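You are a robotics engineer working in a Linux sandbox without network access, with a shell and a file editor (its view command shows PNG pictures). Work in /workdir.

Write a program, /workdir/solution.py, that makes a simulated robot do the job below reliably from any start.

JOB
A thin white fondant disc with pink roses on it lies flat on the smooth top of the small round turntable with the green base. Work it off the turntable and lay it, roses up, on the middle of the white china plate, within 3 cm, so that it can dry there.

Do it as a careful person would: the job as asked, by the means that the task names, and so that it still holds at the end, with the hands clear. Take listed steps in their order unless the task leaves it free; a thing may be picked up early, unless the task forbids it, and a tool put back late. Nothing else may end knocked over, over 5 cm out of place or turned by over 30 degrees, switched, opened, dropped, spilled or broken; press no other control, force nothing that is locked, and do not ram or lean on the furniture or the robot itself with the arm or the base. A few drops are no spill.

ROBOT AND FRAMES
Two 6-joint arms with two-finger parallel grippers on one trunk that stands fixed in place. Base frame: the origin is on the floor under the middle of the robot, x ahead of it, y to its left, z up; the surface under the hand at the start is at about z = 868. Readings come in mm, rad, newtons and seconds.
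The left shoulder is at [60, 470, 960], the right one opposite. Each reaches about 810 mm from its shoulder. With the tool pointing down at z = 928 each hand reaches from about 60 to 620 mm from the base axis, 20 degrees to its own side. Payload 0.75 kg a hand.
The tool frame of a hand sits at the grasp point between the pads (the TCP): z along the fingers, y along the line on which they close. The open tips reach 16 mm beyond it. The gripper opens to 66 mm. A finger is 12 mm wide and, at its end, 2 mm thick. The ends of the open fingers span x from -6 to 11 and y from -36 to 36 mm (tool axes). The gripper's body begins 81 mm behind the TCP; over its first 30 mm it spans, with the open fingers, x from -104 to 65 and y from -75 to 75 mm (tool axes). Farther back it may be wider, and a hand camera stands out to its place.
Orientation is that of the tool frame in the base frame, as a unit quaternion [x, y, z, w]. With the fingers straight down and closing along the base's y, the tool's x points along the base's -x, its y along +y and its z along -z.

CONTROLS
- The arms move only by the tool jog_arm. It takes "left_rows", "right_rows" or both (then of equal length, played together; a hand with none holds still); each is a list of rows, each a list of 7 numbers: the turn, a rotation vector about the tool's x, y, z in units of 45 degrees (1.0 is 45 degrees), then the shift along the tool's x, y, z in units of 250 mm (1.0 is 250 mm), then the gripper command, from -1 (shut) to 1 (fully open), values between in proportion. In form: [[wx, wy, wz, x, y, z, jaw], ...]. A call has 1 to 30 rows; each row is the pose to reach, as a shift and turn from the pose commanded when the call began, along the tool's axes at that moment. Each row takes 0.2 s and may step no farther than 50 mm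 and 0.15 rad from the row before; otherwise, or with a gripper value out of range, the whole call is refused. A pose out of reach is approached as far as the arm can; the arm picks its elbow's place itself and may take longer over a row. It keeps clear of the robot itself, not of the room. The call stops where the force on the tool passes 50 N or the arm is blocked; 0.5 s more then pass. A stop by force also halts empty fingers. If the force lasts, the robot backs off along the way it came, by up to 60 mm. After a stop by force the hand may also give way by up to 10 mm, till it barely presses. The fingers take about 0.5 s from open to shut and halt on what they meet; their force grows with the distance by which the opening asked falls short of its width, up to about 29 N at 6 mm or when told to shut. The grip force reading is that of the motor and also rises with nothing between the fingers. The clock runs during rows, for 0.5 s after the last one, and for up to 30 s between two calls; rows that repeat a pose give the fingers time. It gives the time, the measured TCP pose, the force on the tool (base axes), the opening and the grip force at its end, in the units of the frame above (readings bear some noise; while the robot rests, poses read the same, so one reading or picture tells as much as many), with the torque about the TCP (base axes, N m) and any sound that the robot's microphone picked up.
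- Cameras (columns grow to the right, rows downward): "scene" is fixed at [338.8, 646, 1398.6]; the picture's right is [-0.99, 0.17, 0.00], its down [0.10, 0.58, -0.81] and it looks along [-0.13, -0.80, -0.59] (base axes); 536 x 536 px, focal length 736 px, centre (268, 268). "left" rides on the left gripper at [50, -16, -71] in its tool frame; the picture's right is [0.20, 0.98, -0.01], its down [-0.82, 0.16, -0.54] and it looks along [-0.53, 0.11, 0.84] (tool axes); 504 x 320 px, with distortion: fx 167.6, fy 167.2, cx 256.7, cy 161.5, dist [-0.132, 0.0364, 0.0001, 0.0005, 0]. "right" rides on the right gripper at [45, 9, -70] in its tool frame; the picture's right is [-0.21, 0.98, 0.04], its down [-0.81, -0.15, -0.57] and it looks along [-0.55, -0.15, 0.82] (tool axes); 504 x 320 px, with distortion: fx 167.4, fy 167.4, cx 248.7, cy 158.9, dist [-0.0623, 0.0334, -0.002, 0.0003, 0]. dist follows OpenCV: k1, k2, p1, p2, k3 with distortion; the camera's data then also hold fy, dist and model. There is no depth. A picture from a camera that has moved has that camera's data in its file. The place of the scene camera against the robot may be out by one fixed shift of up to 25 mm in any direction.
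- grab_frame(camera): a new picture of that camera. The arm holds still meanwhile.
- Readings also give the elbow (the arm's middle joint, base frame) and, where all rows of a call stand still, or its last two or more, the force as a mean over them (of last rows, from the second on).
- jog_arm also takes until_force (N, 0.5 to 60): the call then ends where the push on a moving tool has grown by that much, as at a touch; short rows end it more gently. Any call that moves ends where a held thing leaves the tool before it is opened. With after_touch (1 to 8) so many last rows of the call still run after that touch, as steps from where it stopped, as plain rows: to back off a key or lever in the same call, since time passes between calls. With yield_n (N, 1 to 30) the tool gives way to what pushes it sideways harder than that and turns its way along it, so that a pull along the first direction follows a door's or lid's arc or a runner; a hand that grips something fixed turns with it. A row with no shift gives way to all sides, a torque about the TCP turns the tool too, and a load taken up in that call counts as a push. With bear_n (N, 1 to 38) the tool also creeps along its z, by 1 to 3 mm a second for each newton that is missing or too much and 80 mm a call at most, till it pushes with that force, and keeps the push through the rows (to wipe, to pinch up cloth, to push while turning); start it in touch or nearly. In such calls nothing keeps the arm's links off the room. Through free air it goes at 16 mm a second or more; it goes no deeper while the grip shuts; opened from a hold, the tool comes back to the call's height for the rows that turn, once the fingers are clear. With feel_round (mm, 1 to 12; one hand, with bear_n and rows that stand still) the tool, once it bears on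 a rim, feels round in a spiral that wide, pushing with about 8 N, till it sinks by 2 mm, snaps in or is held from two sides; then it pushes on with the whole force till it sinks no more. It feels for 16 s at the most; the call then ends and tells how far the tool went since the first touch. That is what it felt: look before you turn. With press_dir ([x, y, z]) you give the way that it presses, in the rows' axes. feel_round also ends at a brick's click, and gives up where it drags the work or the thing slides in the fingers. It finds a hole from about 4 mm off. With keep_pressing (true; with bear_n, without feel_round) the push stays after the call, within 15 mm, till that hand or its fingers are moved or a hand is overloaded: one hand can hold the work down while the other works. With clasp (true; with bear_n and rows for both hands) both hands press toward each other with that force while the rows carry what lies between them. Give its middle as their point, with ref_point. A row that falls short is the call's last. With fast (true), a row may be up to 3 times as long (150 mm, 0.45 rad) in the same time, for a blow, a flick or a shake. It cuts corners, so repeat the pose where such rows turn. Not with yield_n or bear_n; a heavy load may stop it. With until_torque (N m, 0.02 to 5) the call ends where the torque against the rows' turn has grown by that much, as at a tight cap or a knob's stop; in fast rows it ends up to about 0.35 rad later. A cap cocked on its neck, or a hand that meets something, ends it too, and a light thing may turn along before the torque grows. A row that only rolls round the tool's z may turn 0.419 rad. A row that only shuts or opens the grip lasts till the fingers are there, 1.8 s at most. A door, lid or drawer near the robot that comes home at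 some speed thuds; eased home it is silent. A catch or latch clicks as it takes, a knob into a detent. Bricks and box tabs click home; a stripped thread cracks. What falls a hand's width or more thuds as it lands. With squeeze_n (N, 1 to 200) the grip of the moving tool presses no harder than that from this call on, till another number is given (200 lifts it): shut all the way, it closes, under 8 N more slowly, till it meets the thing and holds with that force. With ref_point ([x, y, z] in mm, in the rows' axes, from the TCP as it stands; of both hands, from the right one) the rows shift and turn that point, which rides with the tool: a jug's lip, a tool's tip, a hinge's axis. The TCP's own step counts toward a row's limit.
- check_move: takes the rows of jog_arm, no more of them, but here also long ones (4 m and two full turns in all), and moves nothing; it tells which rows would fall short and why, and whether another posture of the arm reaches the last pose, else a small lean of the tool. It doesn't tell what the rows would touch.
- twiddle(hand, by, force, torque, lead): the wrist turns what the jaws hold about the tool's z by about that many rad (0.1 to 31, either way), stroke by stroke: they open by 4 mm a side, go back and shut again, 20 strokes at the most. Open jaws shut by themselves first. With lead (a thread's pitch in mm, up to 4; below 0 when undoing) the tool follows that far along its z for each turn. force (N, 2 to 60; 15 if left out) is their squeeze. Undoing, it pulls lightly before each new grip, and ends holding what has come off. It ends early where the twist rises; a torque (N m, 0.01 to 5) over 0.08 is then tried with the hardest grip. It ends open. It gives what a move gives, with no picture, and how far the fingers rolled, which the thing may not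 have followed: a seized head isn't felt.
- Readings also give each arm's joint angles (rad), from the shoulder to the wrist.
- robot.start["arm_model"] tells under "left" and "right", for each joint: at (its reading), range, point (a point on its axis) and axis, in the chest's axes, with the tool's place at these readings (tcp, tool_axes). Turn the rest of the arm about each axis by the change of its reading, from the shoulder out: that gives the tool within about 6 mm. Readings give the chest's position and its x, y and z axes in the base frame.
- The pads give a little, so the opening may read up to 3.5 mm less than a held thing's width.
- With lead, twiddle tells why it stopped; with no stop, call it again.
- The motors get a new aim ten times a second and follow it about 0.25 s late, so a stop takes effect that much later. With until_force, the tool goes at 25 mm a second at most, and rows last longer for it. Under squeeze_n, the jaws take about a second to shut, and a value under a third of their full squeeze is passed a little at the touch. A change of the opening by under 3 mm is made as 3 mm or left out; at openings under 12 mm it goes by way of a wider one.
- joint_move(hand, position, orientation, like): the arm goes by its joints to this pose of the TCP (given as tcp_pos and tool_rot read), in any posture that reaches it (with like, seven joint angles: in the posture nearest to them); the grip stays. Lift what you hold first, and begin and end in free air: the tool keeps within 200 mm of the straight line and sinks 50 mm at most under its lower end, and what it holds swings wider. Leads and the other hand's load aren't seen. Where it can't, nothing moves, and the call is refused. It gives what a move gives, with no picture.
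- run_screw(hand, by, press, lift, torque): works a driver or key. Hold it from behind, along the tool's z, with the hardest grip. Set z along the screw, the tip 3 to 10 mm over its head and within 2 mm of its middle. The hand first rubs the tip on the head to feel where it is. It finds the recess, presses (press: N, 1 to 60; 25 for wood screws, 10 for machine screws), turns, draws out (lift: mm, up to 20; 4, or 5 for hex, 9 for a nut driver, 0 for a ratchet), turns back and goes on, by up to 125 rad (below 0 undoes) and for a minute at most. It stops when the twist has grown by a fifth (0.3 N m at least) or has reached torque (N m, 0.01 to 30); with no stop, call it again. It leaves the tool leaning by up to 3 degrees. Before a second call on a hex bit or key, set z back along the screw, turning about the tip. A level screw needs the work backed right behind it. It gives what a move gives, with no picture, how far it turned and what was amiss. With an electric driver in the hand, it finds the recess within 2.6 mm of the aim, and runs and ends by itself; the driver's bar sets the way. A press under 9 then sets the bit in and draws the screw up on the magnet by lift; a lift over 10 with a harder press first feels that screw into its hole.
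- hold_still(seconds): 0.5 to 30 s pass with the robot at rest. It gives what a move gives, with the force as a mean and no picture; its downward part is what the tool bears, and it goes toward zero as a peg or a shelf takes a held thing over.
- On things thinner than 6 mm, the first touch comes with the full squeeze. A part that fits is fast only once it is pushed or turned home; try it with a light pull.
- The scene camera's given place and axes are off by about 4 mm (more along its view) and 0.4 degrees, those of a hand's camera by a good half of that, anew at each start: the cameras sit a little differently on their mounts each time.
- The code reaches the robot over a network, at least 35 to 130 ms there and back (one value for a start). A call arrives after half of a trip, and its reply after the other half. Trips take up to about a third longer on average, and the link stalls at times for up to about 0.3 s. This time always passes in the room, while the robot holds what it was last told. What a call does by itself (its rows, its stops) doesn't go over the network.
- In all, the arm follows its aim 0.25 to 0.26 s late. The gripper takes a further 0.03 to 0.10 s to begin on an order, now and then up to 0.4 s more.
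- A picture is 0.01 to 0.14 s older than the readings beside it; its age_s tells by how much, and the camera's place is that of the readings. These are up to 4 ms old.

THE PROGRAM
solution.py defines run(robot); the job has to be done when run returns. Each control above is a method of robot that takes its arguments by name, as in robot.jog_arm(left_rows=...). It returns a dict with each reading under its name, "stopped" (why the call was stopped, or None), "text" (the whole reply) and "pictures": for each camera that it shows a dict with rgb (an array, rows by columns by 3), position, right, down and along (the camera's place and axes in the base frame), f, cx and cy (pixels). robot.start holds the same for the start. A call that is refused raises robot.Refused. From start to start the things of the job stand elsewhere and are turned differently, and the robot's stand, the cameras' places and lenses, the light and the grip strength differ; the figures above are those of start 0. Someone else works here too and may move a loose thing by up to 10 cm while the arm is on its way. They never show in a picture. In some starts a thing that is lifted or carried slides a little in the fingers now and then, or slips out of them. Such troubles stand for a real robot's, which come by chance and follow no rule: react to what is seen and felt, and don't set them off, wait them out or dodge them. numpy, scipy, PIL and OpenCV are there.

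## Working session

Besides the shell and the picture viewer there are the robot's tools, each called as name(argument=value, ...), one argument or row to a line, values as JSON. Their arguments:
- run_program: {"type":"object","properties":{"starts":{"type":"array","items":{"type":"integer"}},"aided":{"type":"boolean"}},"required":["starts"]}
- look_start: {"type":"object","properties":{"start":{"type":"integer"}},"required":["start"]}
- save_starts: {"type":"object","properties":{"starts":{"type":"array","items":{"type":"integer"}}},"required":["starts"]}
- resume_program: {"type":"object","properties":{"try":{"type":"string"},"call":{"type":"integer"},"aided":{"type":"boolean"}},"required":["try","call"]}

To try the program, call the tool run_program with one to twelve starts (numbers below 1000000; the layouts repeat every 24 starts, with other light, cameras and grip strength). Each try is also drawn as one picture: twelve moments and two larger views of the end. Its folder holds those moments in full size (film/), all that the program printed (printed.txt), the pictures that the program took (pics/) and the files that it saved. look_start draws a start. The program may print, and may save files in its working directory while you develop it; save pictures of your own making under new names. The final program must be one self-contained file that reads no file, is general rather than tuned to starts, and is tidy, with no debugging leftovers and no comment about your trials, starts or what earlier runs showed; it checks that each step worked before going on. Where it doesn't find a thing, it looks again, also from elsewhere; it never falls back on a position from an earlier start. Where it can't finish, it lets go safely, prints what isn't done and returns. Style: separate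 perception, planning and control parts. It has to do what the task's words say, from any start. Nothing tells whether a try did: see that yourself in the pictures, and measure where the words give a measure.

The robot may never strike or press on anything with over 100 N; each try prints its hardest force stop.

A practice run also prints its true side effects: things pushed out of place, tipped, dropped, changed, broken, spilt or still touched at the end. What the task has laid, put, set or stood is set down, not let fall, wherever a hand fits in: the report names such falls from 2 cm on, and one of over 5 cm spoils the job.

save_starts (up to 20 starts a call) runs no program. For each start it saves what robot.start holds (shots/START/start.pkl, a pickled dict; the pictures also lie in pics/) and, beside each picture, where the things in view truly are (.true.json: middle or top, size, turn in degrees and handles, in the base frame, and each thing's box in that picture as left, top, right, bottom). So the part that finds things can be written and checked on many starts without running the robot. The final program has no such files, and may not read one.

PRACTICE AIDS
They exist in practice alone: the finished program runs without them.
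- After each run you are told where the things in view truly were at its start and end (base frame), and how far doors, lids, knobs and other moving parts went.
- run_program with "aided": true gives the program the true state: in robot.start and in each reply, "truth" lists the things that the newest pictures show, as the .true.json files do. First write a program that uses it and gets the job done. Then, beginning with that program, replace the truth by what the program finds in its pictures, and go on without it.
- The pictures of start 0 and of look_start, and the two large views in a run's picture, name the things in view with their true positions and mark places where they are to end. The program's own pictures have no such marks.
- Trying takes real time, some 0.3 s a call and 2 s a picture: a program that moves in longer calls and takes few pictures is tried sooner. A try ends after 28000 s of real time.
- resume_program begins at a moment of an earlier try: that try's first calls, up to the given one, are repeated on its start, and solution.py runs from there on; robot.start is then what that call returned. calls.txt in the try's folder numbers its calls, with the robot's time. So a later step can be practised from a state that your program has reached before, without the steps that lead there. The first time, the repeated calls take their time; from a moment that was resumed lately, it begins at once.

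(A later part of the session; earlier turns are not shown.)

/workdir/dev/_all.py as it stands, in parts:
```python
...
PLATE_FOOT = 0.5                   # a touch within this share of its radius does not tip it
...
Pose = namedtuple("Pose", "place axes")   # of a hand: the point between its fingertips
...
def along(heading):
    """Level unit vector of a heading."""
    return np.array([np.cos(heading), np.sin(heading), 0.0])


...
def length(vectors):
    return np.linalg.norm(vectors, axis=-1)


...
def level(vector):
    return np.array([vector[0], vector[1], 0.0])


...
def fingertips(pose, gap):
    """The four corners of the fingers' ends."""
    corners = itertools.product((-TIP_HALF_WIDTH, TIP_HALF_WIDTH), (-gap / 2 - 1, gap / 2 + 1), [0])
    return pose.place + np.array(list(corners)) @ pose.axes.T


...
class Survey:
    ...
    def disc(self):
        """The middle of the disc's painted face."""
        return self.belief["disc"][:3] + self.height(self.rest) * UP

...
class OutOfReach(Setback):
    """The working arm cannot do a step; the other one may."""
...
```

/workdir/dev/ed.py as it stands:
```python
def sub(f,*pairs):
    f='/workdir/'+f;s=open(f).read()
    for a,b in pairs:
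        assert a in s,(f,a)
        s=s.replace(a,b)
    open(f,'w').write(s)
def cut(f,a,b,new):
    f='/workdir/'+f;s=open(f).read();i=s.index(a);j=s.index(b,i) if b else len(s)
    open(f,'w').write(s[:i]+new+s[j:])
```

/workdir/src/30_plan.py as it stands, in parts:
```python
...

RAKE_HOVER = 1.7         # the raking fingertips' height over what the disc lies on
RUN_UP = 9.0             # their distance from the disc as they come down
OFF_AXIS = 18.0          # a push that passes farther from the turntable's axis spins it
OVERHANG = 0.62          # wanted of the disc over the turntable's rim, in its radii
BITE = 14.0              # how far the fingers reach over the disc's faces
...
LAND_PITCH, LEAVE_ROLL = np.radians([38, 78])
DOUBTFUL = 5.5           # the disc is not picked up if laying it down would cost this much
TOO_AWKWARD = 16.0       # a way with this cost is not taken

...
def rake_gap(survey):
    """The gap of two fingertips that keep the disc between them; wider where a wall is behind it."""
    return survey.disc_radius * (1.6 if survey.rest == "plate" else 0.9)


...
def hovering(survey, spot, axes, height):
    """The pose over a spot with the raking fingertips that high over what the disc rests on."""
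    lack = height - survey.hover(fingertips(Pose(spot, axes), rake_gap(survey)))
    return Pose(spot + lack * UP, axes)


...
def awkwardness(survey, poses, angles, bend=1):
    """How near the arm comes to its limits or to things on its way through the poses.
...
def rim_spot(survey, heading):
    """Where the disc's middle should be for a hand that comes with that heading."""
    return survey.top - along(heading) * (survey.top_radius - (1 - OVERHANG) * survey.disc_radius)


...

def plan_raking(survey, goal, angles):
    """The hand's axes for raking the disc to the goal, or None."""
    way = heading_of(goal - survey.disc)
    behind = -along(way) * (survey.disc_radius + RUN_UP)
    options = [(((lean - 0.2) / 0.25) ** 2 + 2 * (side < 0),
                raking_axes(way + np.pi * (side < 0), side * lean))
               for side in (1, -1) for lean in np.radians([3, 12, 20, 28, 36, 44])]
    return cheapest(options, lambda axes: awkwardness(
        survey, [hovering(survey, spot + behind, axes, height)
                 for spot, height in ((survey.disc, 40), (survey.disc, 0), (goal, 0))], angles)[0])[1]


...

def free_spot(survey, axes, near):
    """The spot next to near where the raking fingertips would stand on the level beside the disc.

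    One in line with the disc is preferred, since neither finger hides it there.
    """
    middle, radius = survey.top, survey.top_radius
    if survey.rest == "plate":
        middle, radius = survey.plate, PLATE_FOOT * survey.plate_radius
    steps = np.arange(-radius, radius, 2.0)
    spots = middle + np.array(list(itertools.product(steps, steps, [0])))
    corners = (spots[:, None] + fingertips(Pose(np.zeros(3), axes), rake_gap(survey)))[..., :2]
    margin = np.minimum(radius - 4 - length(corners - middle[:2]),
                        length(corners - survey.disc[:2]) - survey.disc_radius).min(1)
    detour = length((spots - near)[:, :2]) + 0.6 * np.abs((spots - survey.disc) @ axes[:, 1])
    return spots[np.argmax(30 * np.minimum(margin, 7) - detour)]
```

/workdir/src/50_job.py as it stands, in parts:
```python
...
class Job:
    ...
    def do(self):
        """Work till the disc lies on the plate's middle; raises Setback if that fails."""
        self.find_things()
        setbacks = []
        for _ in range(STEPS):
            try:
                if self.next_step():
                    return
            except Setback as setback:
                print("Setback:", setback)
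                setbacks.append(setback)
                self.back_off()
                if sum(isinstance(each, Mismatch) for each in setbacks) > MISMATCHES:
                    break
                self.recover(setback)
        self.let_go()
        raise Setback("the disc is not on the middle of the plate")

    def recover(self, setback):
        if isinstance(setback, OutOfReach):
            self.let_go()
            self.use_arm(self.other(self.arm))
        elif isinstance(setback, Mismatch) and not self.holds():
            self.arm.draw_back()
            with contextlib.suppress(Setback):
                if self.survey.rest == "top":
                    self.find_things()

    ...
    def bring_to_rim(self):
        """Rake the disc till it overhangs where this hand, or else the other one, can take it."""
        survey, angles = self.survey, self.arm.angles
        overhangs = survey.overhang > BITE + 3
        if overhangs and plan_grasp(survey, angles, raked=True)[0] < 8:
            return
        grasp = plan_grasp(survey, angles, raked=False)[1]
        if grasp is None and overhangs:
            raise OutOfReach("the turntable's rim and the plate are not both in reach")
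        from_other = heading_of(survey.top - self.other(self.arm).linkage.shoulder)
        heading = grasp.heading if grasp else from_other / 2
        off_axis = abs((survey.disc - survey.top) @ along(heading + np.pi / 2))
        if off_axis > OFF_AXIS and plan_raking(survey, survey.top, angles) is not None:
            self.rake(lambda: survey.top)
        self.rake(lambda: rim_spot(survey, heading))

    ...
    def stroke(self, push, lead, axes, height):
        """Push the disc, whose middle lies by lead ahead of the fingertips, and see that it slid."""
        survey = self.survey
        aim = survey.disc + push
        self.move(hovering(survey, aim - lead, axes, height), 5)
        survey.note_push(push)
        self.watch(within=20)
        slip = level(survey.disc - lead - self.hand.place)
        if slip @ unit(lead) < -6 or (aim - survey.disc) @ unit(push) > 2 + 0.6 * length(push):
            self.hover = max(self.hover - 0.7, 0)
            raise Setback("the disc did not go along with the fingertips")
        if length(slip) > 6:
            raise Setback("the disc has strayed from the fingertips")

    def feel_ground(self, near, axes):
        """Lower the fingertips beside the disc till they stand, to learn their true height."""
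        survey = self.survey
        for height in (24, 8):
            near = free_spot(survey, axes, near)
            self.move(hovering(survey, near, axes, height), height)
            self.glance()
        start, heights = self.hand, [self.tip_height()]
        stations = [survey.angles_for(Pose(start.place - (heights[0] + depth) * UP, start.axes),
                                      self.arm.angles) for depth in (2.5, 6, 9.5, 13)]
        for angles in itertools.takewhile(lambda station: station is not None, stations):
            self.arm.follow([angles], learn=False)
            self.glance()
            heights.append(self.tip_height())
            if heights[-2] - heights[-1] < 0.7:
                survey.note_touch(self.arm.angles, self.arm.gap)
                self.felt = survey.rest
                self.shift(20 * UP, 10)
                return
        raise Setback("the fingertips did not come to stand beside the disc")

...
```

```bash
cd /workdir/dev && python3 - <<'E'
from ed import *
sub('src/30_plan.py',('RAKE_HOVER = 1.7 ','RAKE_HOVER = 1.5 '),
('''OFF_AXIS = 18.0          # a push that passes farther from the turntable's axis spins it
''','''MOST_SPIN = 0.6          # a push that could spin the turntable farther goes by way of its middle
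'''),
('''def plan_raking(''','''def free_spin(survey, goal):
    """How far a freely running turntable would turn while the disc is raked straight to the goal."""
    seats = np.linspace(survey.seat, level(goal - survey.top), 20)
    levers = length(seats[1:]) ** 2 + survey.disc_radius ** 2 / 2
    return abs((np.cross(seats[:-1], seats[1:])[:, 2] / levers).sum())


def plan_raking('''))
cut('src/30_plan.py','def free_spot(',None,'''def plan_feeling(survey, axes, near, angles):
    """A spot next to near where the raking fingertips can stand beside the disc, or None.

    One in line with the disc is preferred, since neither finger hides it there.
    """
    middle, radius = survey.top, survey.top_radius
    if survey.rest == "plate":
        middle, radius = survey.plate, PLATE_FOOT * survey.plate_radius
    steps = np.arange(-radius, radius, 2.0)
    spots = middle + np.array(list(itertools.product(steps, steps, [0])))
    corners = (spots[:, None] + fingertips(Pose(np.zeros(3), axes), rake_gap(survey)))[..., :2]
    margin = np.minimum(radius - 4 - length(corners - middle[:2]),
                        length(corners - survey.disc[:2]) - survey.disc_radius).min(1)
    detour = length((spots - near)[:, :2]) + 0.6 * np.abs((spots - survey.disc) @ axes[:, 1])
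    order = np.argsort(detour - 30 * np.minimum(margin, 7))
    spots = spots[order][margin[order] >= min(3, margin.max())]
    while len(spots):
        poses = [hovering(survey, spots[0], axes, height) for height in (24, -8)]
        if awkwardness(survey, poses, angles)[0] < DOUBTFUL:
            return spots[0]
        spots = spots[length(spots - spots[0]) > 8]
    return None


''')
sub('src/30_plan.py',('''DOUBTFUL = 5.5           # the disc is not picked up if laying it down would cost this much
''','''DOUBTFUL = 5.5           # a way with this cost may prove to be out of reach
'''))
sub('src/50_job.py',('''        off_axis = abs((survey.disc - survey.top) @ along(heading + np.pi / 2))
        if off_axis > OFF_AXIS and plan_raking(survey, survey.top, angles) is not None:
''','''        spins = free_spin(survey, rim_spot(survey, heading)) > MOST_SPIN
        if spins and plan_raking(survey, survey.top, angles) is not None:
'''),
('''            near = free_spot(survey, axes, near)
''','''            near = plan_feeling(survey, axes, near, self.arm.angles)
            if near is None:
                raise OutOfReach("no spot beside the disc is in reach")
'''),
('self.hover - 0.7, 0)','self.hover - 0.4, 0)'),
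('''                self.recover(setback)
''','''                self.recover(setback, stuck=list(map(str, setbacks[-3:])) == 3 * [str(setback)])
'''),
('''    def recover(self, setback):
        if isinstance(setback, OutOfReach):
''','''    def recover(self, setback, stuck):
        """Change arms if this one does not get on, or survey anew if the survey seems wrong."""
        if stuck or isinstance(setback, OutOfReach):
'''))
E
cat t_plan.py
```

```text
from lib import *
import time
from multiprocessing import Pool
class R: pass
def one(a):
    st,k=a
    r=R();r.start=pickle.load(open(f'/workdir/shots/{st}/start.pkl','rb'));T=things(st)
    arms=[Arm(r,s) for s in('left','right')];pic=Picture(r.start['pictures']['scene'])
    sight=first_sight(pic,min(a.linkage.hand.place[2] for a in arms)-130)
    if sight is None: return (st,'none')
    arm=sorted(arms,key=lambda a:length(a.linkage.shoulder-sight[1][0]))[k]
    sv=Survey(sight);sv.see_from_scene(pic);sv.use_arm(arm.linkage,arm.angles)
    true=np.array(T['pink rose topper']['centre'])+2.2*UP;e=true-sv.disc;f=(true[2]-pic.place[2])/(sv.disc[2]-pic.place[2])
    d=sv.disc
    for n in('top','plate'): sv.belief[n][:3]=true+(sv.belief[n][:3]-d)*f;sv.belief[n][3]*=f
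    sv.belief['disc'][:2]=true[:2];sv.belief['disc_radius'][:]*=f
    t=time.process_time();q=arm.angles;o=[]
    for d in(100,50):
        p=plan_view(sv,sv.disc,d,q)
        if p is None: return (st,arm.side,'noview')
        c,q=awkwardness(sv,[p],q);o.append('%.1f/%d'%(c,np.degrees(np.arccos(-p.axes[2,2]))))
    c,g=plan_grasp(sv,q,False)
    if g is None: return (st,arm.side,'nograsp','%.1fs'%(time.process_time()-t))
    goal=rim_spot(sv,g.heading);ax=plan_raking(sv,goal,q)
    c1,q1=awkwardness(sv,taking_poses(sv,g,goal).values(),q,g.bend);c2,g2=plan_laying(sv,g,'plate',q1)
    D=lambda x:round(np.degrees(x))
    return (st,arm.side,'e',e[2].round(),*o,'cost%.1f take%.1f lay%.1f'%(c,c1,c2),'h',D(g.heading),D(g.pitch),g.flip,g.bend,'|',D(g2.heading),D(g2.pitch),'lean',ax is not None and D(np.arccos(-ax[2,2])),q1,'clr',round(min(clearance(sv,p) for p in taking_poses(sv,g,goal).values())),round(min(clearance(sv,p) for p in laying_poses(sv,g2,'plate').values())),'%.1fs'%(time.process_time()-t))
if __name__=='__main__':
    jobs=[tuple(map(int,a.split(':'))) for a in sys.argv[1:]] or [(s,0) for s in range(24)]
    for x in Pool(2).imap(one,jobs): print(*x)
```

```bash
cd /workdir && dev/build.sh dev && wc -l src/*.py solution.py && cat src/00_head.py src/30_plan.py
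```

```text
   177 src/00_head.py
   323 src/10_perc.py
   364 src/20_est.py
   302 src/30_plan.py
   156 src/40_ctl.py
   362 src/50_job.py
  1754 solution.py
  3438 total
"""Move a fondant disc from an icing turntable to the middle of a china plate.

The fingertips rake the disc until it stands out over the turntable's rim. The hand
then takes it by its faces, carries it low to the plate and lets it down far edge first.

Parts: geometry, perception (marks and rims in pictures), estimation (one fit of
the things' places and of the cameras' errors), planning (kinematics and hand
poses), control (slack-compensated arm moves) and the job's steps.
Units: mm, rad, N; places are in the base frame unless said otherwise.
"""
import contextlib
import itertools
from collections import namedtuple

import cv2
import numpy as np
from scipy import ndimage
from scipy.spatial.transform import Rotation

# ---------------------------------------------------------------------------
# What the things and the hand look like
# ---------------------------------------------------------------------------

# Middles of the painted roses and of their leaves, in disc radii, seen from above.
ROSES = np.array([[-0.127, 0.633], [0.361, 0.230], [-0.365, -0.103],
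                  [0.383, -0.434], [-0.216, -0.635]])
LEAVES = np.array([[-0.335, 0.503], [0.165, 0.383], [-0.222, -0.303],
                   [0.508, -0.213], [0.035, -0.639]])
MARKS = np.vstack([ROSES, LEAVES])
ROSE_RADIUS = 0.165

DISC_RADIUS = 33.0                 # about; each size is measured anew
DISC_THICKNESS = 4.4
TOP_WALL = 8.0                     # thickness of the turntable's top
TOP_RINGS = (0.308, 0.564, 0.82)   # its guide rings, in its radii
PLATE_WALL = 2.0                   # thickness of the plate's rim
PLATE_BELOW_TOP = 29.0             # the plate's rim under the turntable's top
PLATE_DEPTH = 13.0                 # its floor under its rim
PLATE_SLOPE = (0.74, 0.93)         # where it rises from the floor to the rim, in its radii
PLATE_FOOT = 0.5                   # a touch within this share of its radius does not tip it
PLATE_HEIGHT = 20.0                # its rim over the table
RIM_NOISE = {"top": 0.8, "plate": 1.5}   # pixels

TIPS = np.array([3.9, 0.0, 16.0])  # the point between the fingertips, in the tool's frame
TIP_HALF_WIDTH = 4.8
# A finger's outline as its hand's camera sees it, from its tip's middle with y outward.
FINGER_EDGES = np.array([[[8.8, 10.8, -20], [4.7, 2.4, 0]], [[4.7, 0, 0], [-4.7, 0, 0]],
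                         [[-4.7, 0, 0], [-11.9, 1.9, -20]]])
FULL_GAP = 66.0
DECK_FRONT, DECK_TOP = 170.0, 833.0   # the deck on which the arms stand

UP = np.array([0.0, 0.0, 1.0])


# ---------------------------------------------------------------------------
# Geometry
# ---------------------------------------------------------------------------

Pose = namedtuple("Pose", "place axes")   # of a hand: the point between its fingertips


def turn(vector):
    """Rotation matrix of a rotation vector."""
    x, y, z = vector
    angle = np.sqrt(x * x + y * y + z * z)
    if angle < 1e-12:
        return np.eye(3)
    k = np.array([[0, -z, y], [z, 0, -x], [-y, x, 0]]) / angle
    return np.eye(3) + np.sin(angle) * k + (1 - np.cos(angle)) * (k @ k)


def turn_vector(matrix):
    return Rotation.from_matrix(matrix).as_rotvec()


def along(heading):
    """Level unit vector of a heading."""
    return np.array([np.cos(heading), np.sin(heading), 0.0])


def heading_of(vector):
    return float(np.arctan2(vector[1], vector[0]))


def wrapped(angle):
    return (angle + np.pi) % (2 * np.pi) - np.pi


def length(vectors):
    return np.linalg.norm(vectors, axis=-1)


def unit(vectors):
    return vectors / np.maximum(length(vectors), 1e-9)[..., None]


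def level(vector):
    return np.array([vector[0], vector[1], 0.0])


def circle(centre, radius, angles):
    return centre + radius * np.stack([np.cos(angles), np.sin(angles), 0 * angles], -1)


def between(start, end, share):
    """The pose at that share of the straight way from one pose to another."""
    return Pose(start.place + share * (end.place - start.place),
                turn(share * turn_vector(end.axes @ start.axes.T)) @ start.axes)


def separation(start, end):
    """The distance and the angle between two poses."""
    return length(end.place - start.place), length(turn_vector(end.axes @ start.axes.T))


def fingertips(pose, gap):
    """The four corners of the fingers' ends."""
    corners = itertools.product((-TIP_HALF_WIDTH, TIP_HALF_WIDTH), (-gap / 2 - 1, gap / 2 + 1), [0])
    return pose.place + np.array(list(corners)) @ pose.axes.T


class Linkage:
    """The kinematics of one arm, from the model that the robot gives."""

    def __init__(self, start, side):
        model, chest = start["arm_model"][side], np.array(start["chest position"], float)
        self.joints = np.flatnonzero(length(np.array(model["axis"])) > 0.5)
        self.zero = np.array(model["at"])[self.joints]
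        self.lowest, self.highest = np.array(model["range"])[self.joints].T
        self.points = np.array(model["point"])[self.joints] + chest
        self.hinges = unit(np.array(model["axis"])[self.joints])
        self.shoulder = self.points[1]
        axes = Rotation.from_matrix(np.transpose(model["tool_axes"])).as_matrix()
        self.hand = Pose(model["tcp"] + chest + axes @ TIPS, axes)

    def forward(self, angles):
        """The hand's pose, and a point and the axis of each joint."""
        axes, shift, points, hinges = np.eye(3), np.zeros(3), [], []
        for point, hinge, angle in zip(self.points, self.hinges, angles - self.zero):
            points.append(axes @ point + shift)
            hinges.append(axes @ hinge)
            axes = axes @ turn(hinge * angle)
            shift = points[-1] - axes @ point
        pose = Pose(axes @ self.hand.place + shift, axes @ self.hand.axes)
        return pose, np.array(points), np.array(hinges)

    def pose(self, angles):
        return self.forward(angles)[0]

    def spans(self, pose):
        """Whether the outstretched arm is long enough for the pose."""
        shoulder, elbow, wrist = self.points[[1, 2, 4]]
        needed = pose.place + pose.axes @ self.hand.axes.T @ (wrist - self.hand.place) - shoulder
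        return length(needed) < length(elbow - shoulder) + length(wrist - elbow)

    def loads(self, angles):
        """The moments of the arm's weight about its joints; about 1 at a shoulder half stretched."""
        _, points, hinges = self.forward(angles)
        order = np.arange(len(points))
        return sum(weight * (order < joint) * np.cross(points[joint] - points, hinges)[:, 2]
                   for joint, weight in ((2, 0.002), (4, 0.0016)))

    def angles_for(self, pose, near):
        """The joint angles next to near that give the pose, or None."""
        angles, lever = near, 200.0
        for _ in range(25):
            now, points, hinges = self.forward(angles)
            miss = np.r_[pose.place - now.place, lever * turn_vector(pose.axes @ now.axes.T)]
            if length(miss) < 0.03:
                return angles
            slopes = np.vstack([np.cross(hinges, now.place - points).T, lever * hinges.T])
            step = np.linalg.solve(slopes.T @ slopes + 9 * np.eye(len(angles)), slopes.T @ miss)
            angles = np.clip(angles + step * min(1, 0.4 / np.abs(step).max()),
                             self.lowest, self.highest)
        return None


# ---------------------------------------------------------------------------
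# Planning
# ---------------------------------------------------------------------------

RAKE_HOVER = 1.5         # the raking fingertips' height over what the disc lies on
RUN_UP = 9.0             # their distance from the disc as they come down
MOST_SPIN = 0.6          # a push that could spin the turntable farther goes by way of its middle
OVERHANG = 0.62          # wanted of the disc over the turntable's rim, in its radii
BITE = 14.0              # how far the fingers reach over the disc's faces
SLIDE_ON = 4.0           # how far it slides ahead as it comes off the lower finger
TAKE_GAP, LOOSE_GAP = 34.0, 46.0
TAKE_PITCHES = (27, 0), (34, 0.7), (41, 2.6)    # degrees under the level, and the cost of each
LEAVE_PITCHES = (52, 0), (45, 0.7), (38, 2.6)
LAND_PITCH, LEAVE_ROLL = np.radians([38, 78])
DOUBTFUL = 5.5           # a way with this cost may prove to be out of reach
TOO_AWKWARD = 16.0       # a way with this cost is not taken

# flip: 1 with the tool's y up, -1 with it down; bend: the side to which the wrist is bent
Grasp = namedtuple("Grasp", "heading pitch flip bend")


def rake_gap(survey):
    """The gap of two fingertips that keep the disc between them; wider where a wall is behind it."""
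    return survey.disc_radius * (1.6 if survey.rest == "plate" else 0.9)


def raking_axes(facing, lean):
    """Fingers down with level tips; the camera's side faces that heading, and leans there."""
    x = along(facing)
    return np.column_stack([x, np.cross(-UP, x), -UP]) @ turn([0, -lean, 0])


def hovering(survey, spot, axes, height):
    """The pose over a spot with the raking fingertips that high over what the disc rests on."""
    lack = height - survey.hover(fingertips(Pose(spot, axes), rake_gap(survey)))
    return Pose(spot + lack * UP, axes)


def rake_distance(survey):
    """From the raking fingertips to the middle of the disc that they push."""
    return np.sqrt(survey.disc_radius ** 2 - (rake_gap(survey) / 2) ** 2) + TIP_HALF_WIDTH + 0.5


def sloping(heading, pitch):
    return np.cos(pitch) * along(heading) - np.sin(pitch) * UP


def side_pose(grasp, gap, lower_tip, roll=0.0):
    """One finger over the other, both pitched down, with the lower one's tip at that point.

    roll turns the upper finger aside round the lower one, and the camera down.
    """
    z = sloping(grasp.heading, grasp.pitch)
    y = sloping(grasp.heading, grasp.pitch - grasp.flip * np.pi / 2)
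    axes = np.column_stack([np.cross(y, z), y, z]) @ turn([0, 0, -grasp.flip * roll])
    return Pose(lower_tip + grasp.flip * gap / 2 * axes[:, 1], axes)


def holding_pose(survey, grasp, far_edge):
    """The pose in which the held disc's far edge is at that point."""
    free = (2 * survey.disc_radius - BITE) * sloping(grasp.heading, grasp.pitch)
    return side_pose(grasp, DISC_THICKNESS, far_edge - free)


def taking_poses(survey, grasp, middle):
    """The poses for taking a disc with that middle from the turntable's rim, in their order."""
    ahead = along(grasp.heading)
    middle = level(middle) + survey.height("top") * UP
    near_edge, far_edge = middle - survey.disc_radius * ahead, middle + survey.disc_radius * ahead
    under = near_edge + BITE * sloping(grasp.heading, grasp.pitch) - 7 * UP

    def open_at(back, up):
        return side_pose(grasp, TAKE_GAP, under - back * ahead + up * UP)

    return dict(high=open_at(15, 95), above=open_at(26, 45), before=open_at(26, 6),
                under=open_at(0, 0),
                tilted=holding_pose(survey, grasp, far_edge + 2 * UP),
                lifted=holding_pose(survey, grasp, far_edge + 20 * UP))


def laying_poses(survey, grasp, rest):
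    """The poses for laying the held disc on the middle of that rest, in their order.

    The disc's far edge lands first. Its near edge then sinks with the lower finger, which rolls
    until the disc slides off its pad.
    """
    ahead = along(grasp.heading)
    middle = level(survey.plate if rest == "plate" else survey.top) + survey.height(rest) * UP
    middle -= SLIDE_ON * ahead
    near_edge, far_edge = middle - survey.disc_radius * ahead, middle + survey.disc_radius * ahead
    carried = survey.height("top") + 20 - middle[2]
    landing = grasp._replace(pitch=LAND_PITCH)

    def loose(on, up, roll):
        return side_pose(grasp, LOOSE_GAP, near_edge + on * ahead + up * UP, roll)

    return dict(high=holding_pose(survey, landing, far_edge + carried * UP),
                above=holding_pose(survey, landing, far_edge + 18 * UP),
                landed=holding_pose(survey, landing, far_edge + 2 * UP),
                steep=loose(6, 9, 0), rolling=loose(5, 9, LEAVE_ROLL / 2),
                rolled=loose(2, 8, LEAVE_ROLL), out=loose(-12, 10, LEAVE_ROLL),
                away=loose(-25, 75, LEAVE_ROLL))


def hand_outline(pose):
    """Points on the outside of the hand and wrist, without the fingertips."""
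    boxes = [((-10, 10), (-55, 55), [-58]), ((-32, 14), (-75, 75), (-81, -103)),
             ((-104, 65), (-25, 25), (-84, -134)), ((-35, 35), (-35, 35), (-164, -234))]
    points = np.array([point for box in boxes for point in itertools.product(*box)], float)
    return pose.place + (points - TIPS) @ pose.axes.T


def clearance(survey, pose):
    """The hand's least distance from the turntable, the plate, the table, the deck and its arm's foot."""
    points = hand_outline(pose)
    x, z = points[:, 0], points[:, 2]
    drums = [(survey.top, survey.top_radius), (survey.plate, survey.plate_radius),
             (survey.linkage.shoulder + 150 * UP, 90)]
    return np.min([z - survey.height("table"), np.maximum(x - DECK_FRONT, z - DECK_TOP)]
                  + [np.maximum(length((points - lid)[:, :2]) - radius, z - lid[2])
                     for lid, radius in drums])


def plan_swing(survey, pose, angles):
    """The joint angles for a pose with the wrist bent over to its other side.

    None unless the arm has room to go there by its joints.
    """
    for roll, twist in itertools.product((0, -1.6, 1.6), (0, -2, 2)):
        end = survey.angles_for(pose, np.r_[angles[:3], roll, -0.8 * np.sign(angles[4]), twist])
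        if end is not None and end[4] * angles[4] < 0:
            room = min(min(clearance(survey, passed), survey.hover(fingertips(passed, FULL_GAP)))
                       for passed in map(survey.pose, np.linspace(angles, end, 10)[1:]))
            return end if room > 25 else None
    return None


def awkwardness(survey, poses, angles, bend=1):
    """How near the arm comes to its limits or to things on its way through the poses.

    Returns that and the joint angles at the end; infinity and None if there is no such way.
    """
    poses, worst = list(poses), 0.0
    if not all(map(survey.spans, poses)):
        return np.inf, None
    if bend * angles[4] < 0:
        angles, worst = plan_swing(survey, poses[0], angles), 1.5
        if angles is None:
            return np.inf, None
    linkage, start = survey.linkage, survey.pose(angles)
    for end in poses:
        distance, angle = separation(start, end)
        for share in np.linspace(0, 1, 2 + int(max(distance / 60, angle / 0.25)))[1:]:
            pose = between(start, end, share)
            angles = survey.angles_for(pose, angles)
            if angles is None:
                return np.inf, None
            room = np.minimum(angles - linkage.lowest, linkage.highest - angles)
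            lacks = np.r_[1 - room / [0.2, 0.2, 0.8, 0.2, 0.2, 0.2], 1 - bend * angles[4] / 0.4,
                          1.5 - clearance(survey, pose) / 16]
            worst = max(worst, 10 * np.square(np.maximum(lacks, 0)).sum())
            if worst > TOO_AWKWARD:
                return np.inf, None
        start = end
    return worst, angles


def cheapest(options, further_cost):
    """The (cost, option) with the least sum of its own and its further cost; (inf, None) if none."""
    best = np.inf, None
    for cost, option in sorted(options, key=lambda pair: pair[0]):
        if cost >= best[0]:
            break
        cost += further_cost(option)
        if cost < best[0]:
            best = cost, option
    return best


def rim_spot(survey, heading):
    """Where the disc's middle should be for a hand that comes with that heading."""
    return survey.top - along(heading) * (survey.top_radius - (1 - OVERHANG) * survey.disc_radius)


def mistrust(grasp, tried):
    """The cost of a grasp whose like has been tried more than once already."""
    alike = sum(other.flip == grasp.flip and other.pitch == grasp.pitch
                and abs(other.heading - grasp.heading) < 0.35 for other in tried)
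    return 1.5 * max(alike - 1, 0)


def plan_laying(survey, grasp, rest, angles, tried=()):
    """The cost and the grasp, turned if need be, with which to lay the disc on that rest."""
    options = [((change / 1.5) ** 2 + ((grasp.heading + change) / 1.2) ** 2 + cost,
                grasp._replace(heading=grasp.heading + change, pitch=np.radians(pitch)))
               for change in np.radians(np.arange(-75, 76, 15)) for pitch, cost in LEAVE_PITCHES]
    return cheapest(options, lambda option: mistrust(option, tried) + awkwardness(
        survey, laying_poses(survey, option, rest).values(), angles, grasp.bend)[0])


def plan_grasp(survey, angles, raked, tried=()):
    """The cost and the grasp for the disc as it lies (raked) or as it can be made to lie."""
    offset, inward = length(survey.seat), heading_of(-survey.seat)
    if raked:
        headings = [(3 * (change / 0.3) ** 2, inward + change) for change in np.linspace(-0.3, 0.3, 7)]
    else:
        headings = [((heading / 0.6) ** 2 + offset / 40 * abs(np.sin(heading - inward)), heading)
                    for heading in np.radians(np.arange(-70, 71, 7))]

    def effort(grasp):
        poses = taking_poses(survey, grasp, survey.disc if raked else rim_spot(survey, grasp.heading))
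        cost, lifted = awkwardness(survey, poses.values(), angles, grasp.bend)
        laying = np.inf if lifted is None else plan_laying(survey, grasp, "plate", lifted)[0]
        return cost + laying + mistrust(grasp, tried) if laying < DOUBTFUL else np.inf

    return cheapest([(cost + pitch_cost, Grasp(heading, np.radians(pitch), flip, bend))
                     for cost, heading in headings for pitch, pitch_cost in TAKE_PITCHES
                     for bend in (1, -1) for flip in (-1, 1)], effort)


def free_spin(survey, goal):
    """How far a freely running turntable would turn while the disc is raked straight to the goal."""
    seats = np.linspace(survey.seat, level(goal - survey.top), 20)
    levers = length(seats[1:]) ** 2 + survey.disc_radius ** 2 / 2
    return abs((np.cross(seats[:-1], seats[1:])[:, 2] / levers).sum())


def plan_raking(survey, goal, angles):
    """The hand's axes for raking the disc to the goal, or None."""
    way = heading_of(goal - survey.disc)
    behind = -along(way) * (survey.disc_radius + RUN_UP)
    options = [(((lean - 0.2) / 0.25) ** 2 + 2 * (side < 0),
                raking_axes(way + np.pi * (side < 0), side * lean))
               for side in (1, -1) for lean in np.radians([3, 12, 20, 28, 36, 44])]
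    return cheapest(options, lambda axes: awkwardness(
        survey, [hovering(survey, spot + behind, axes, height)
                 for spot, height in ((survey.disc, 40), (survey.disc, 0), (goal, 0))], angles)[0])[1]


def plan_stroke(survey, goal, way, most):
    """The disc's next shift toward the goal, about along way; None if it has come far enough."""
    rest = level(goal - survey.disc)
    ahead = rest @ way
    aside = rest - ahead * way
    if survey.rest == "top":
        outward = unit(level(survey.disc - survey.top)) @ way
        if outward > 0.3:
            ahead = min(ahead, (OVERHANG * survey.disc_radius - survey.overhang) / outward)
    if ahead < 1.5:
        return None
    ahead = min(most, ahead if ahead < 9 else ahead - 4)
    return ahead * way + min(length(aside), 0.2 * ahead) * unit(aside)


def idle_pose(linkage):
    """A pose higher than the one in which the hand started, and near its shoulder."""
    outward = level(linkage.hand.place - linkage.shoulder)
    height = max(linkage.hand.place[2] + 20, linkage.shoulder[2] + 190)
    place = level(linkage.shoulder) + min(260, length(outward)) * unit(outward) + height * UP
    return Pose(place, linkage.hand.axes)


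def overview_poses(linkage):
    """High poses across an arm's side of the workplace, with its camera looking ahead and down."""
    x, y, z = linkage.shoulder[0] + 250, linkage.shoulder[1], idle_pose(linkage).place[2]
    return [Pose(np.array([x, share * y, z]), raking_axes(np.pi, lean))
            for share, lean in ((0.15, 0.3), (0.15, 0.6), (0.6, 0.5), (1.05, 0.5))]


def plan_view(survey, spot, distance, angles, facing=np.pi):
    """A pose that far over a spot from which the hand's camera sees it well, or None."""
    options = []
    for swing, lean in itertools.product(np.radians([0, -30, 30]), np.radians([12, 24, 36, 48])):
        axes = raking_axes(facing + swing, lean)
        options.append((swing ** 2 + 3 * lean ** 2, Pose(spot - axes @ [20, 0, distance], axes)))
    return cheapest(options, lambda pose: awkwardness(survey, [pose], angles)[0])[1]


def plan_feeling(survey, axes, near, angles):
    """A spot next to near where the raking fingertips can stand beside the disc, or None.

    One in line with the disc is preferred, since neither finger hides it there.
    """
    middle, radius = survey.top, survey.top_radius
    if survey.rest == "plate":
        middle, radius = survey.plate, PLATE_FOOT * survey.plate_radius
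    steps = np.arange(-radius, radius, 2.0)
    spots = middle + np.array(list(itertools.product(steps, steps, [0])))
    corners = (spots[:, None] + fingertips(Pose(np.zeros(3), axes), rake_gap(survey)))[..., :2]
    margin = np.minimum(radius - 4 - length(corners - middle[:2]),
                        length(corners - survey.disc[:2]) - survey.disc_radius).min(1)
    detour = length((spots - near)[:, :2]) + 0.6 * np.abs((spots - survey.disc) @ axes[:, 1])
    order = np.argsort(detour - 30 * np.minimum(margin, 7))
    spots = spots[order][margin[order] >= min(3, margin.max())]
    while len(spots):
        poses = [hovering(survey, spots[0], axes, height) for height in (24, -8)]
        if awkwardness(survey, poses, angles)[0] < DOUBTFUL:
            return spots[0]
        spots = spots[length(spots - spots[0]) > 8]
    return None
```

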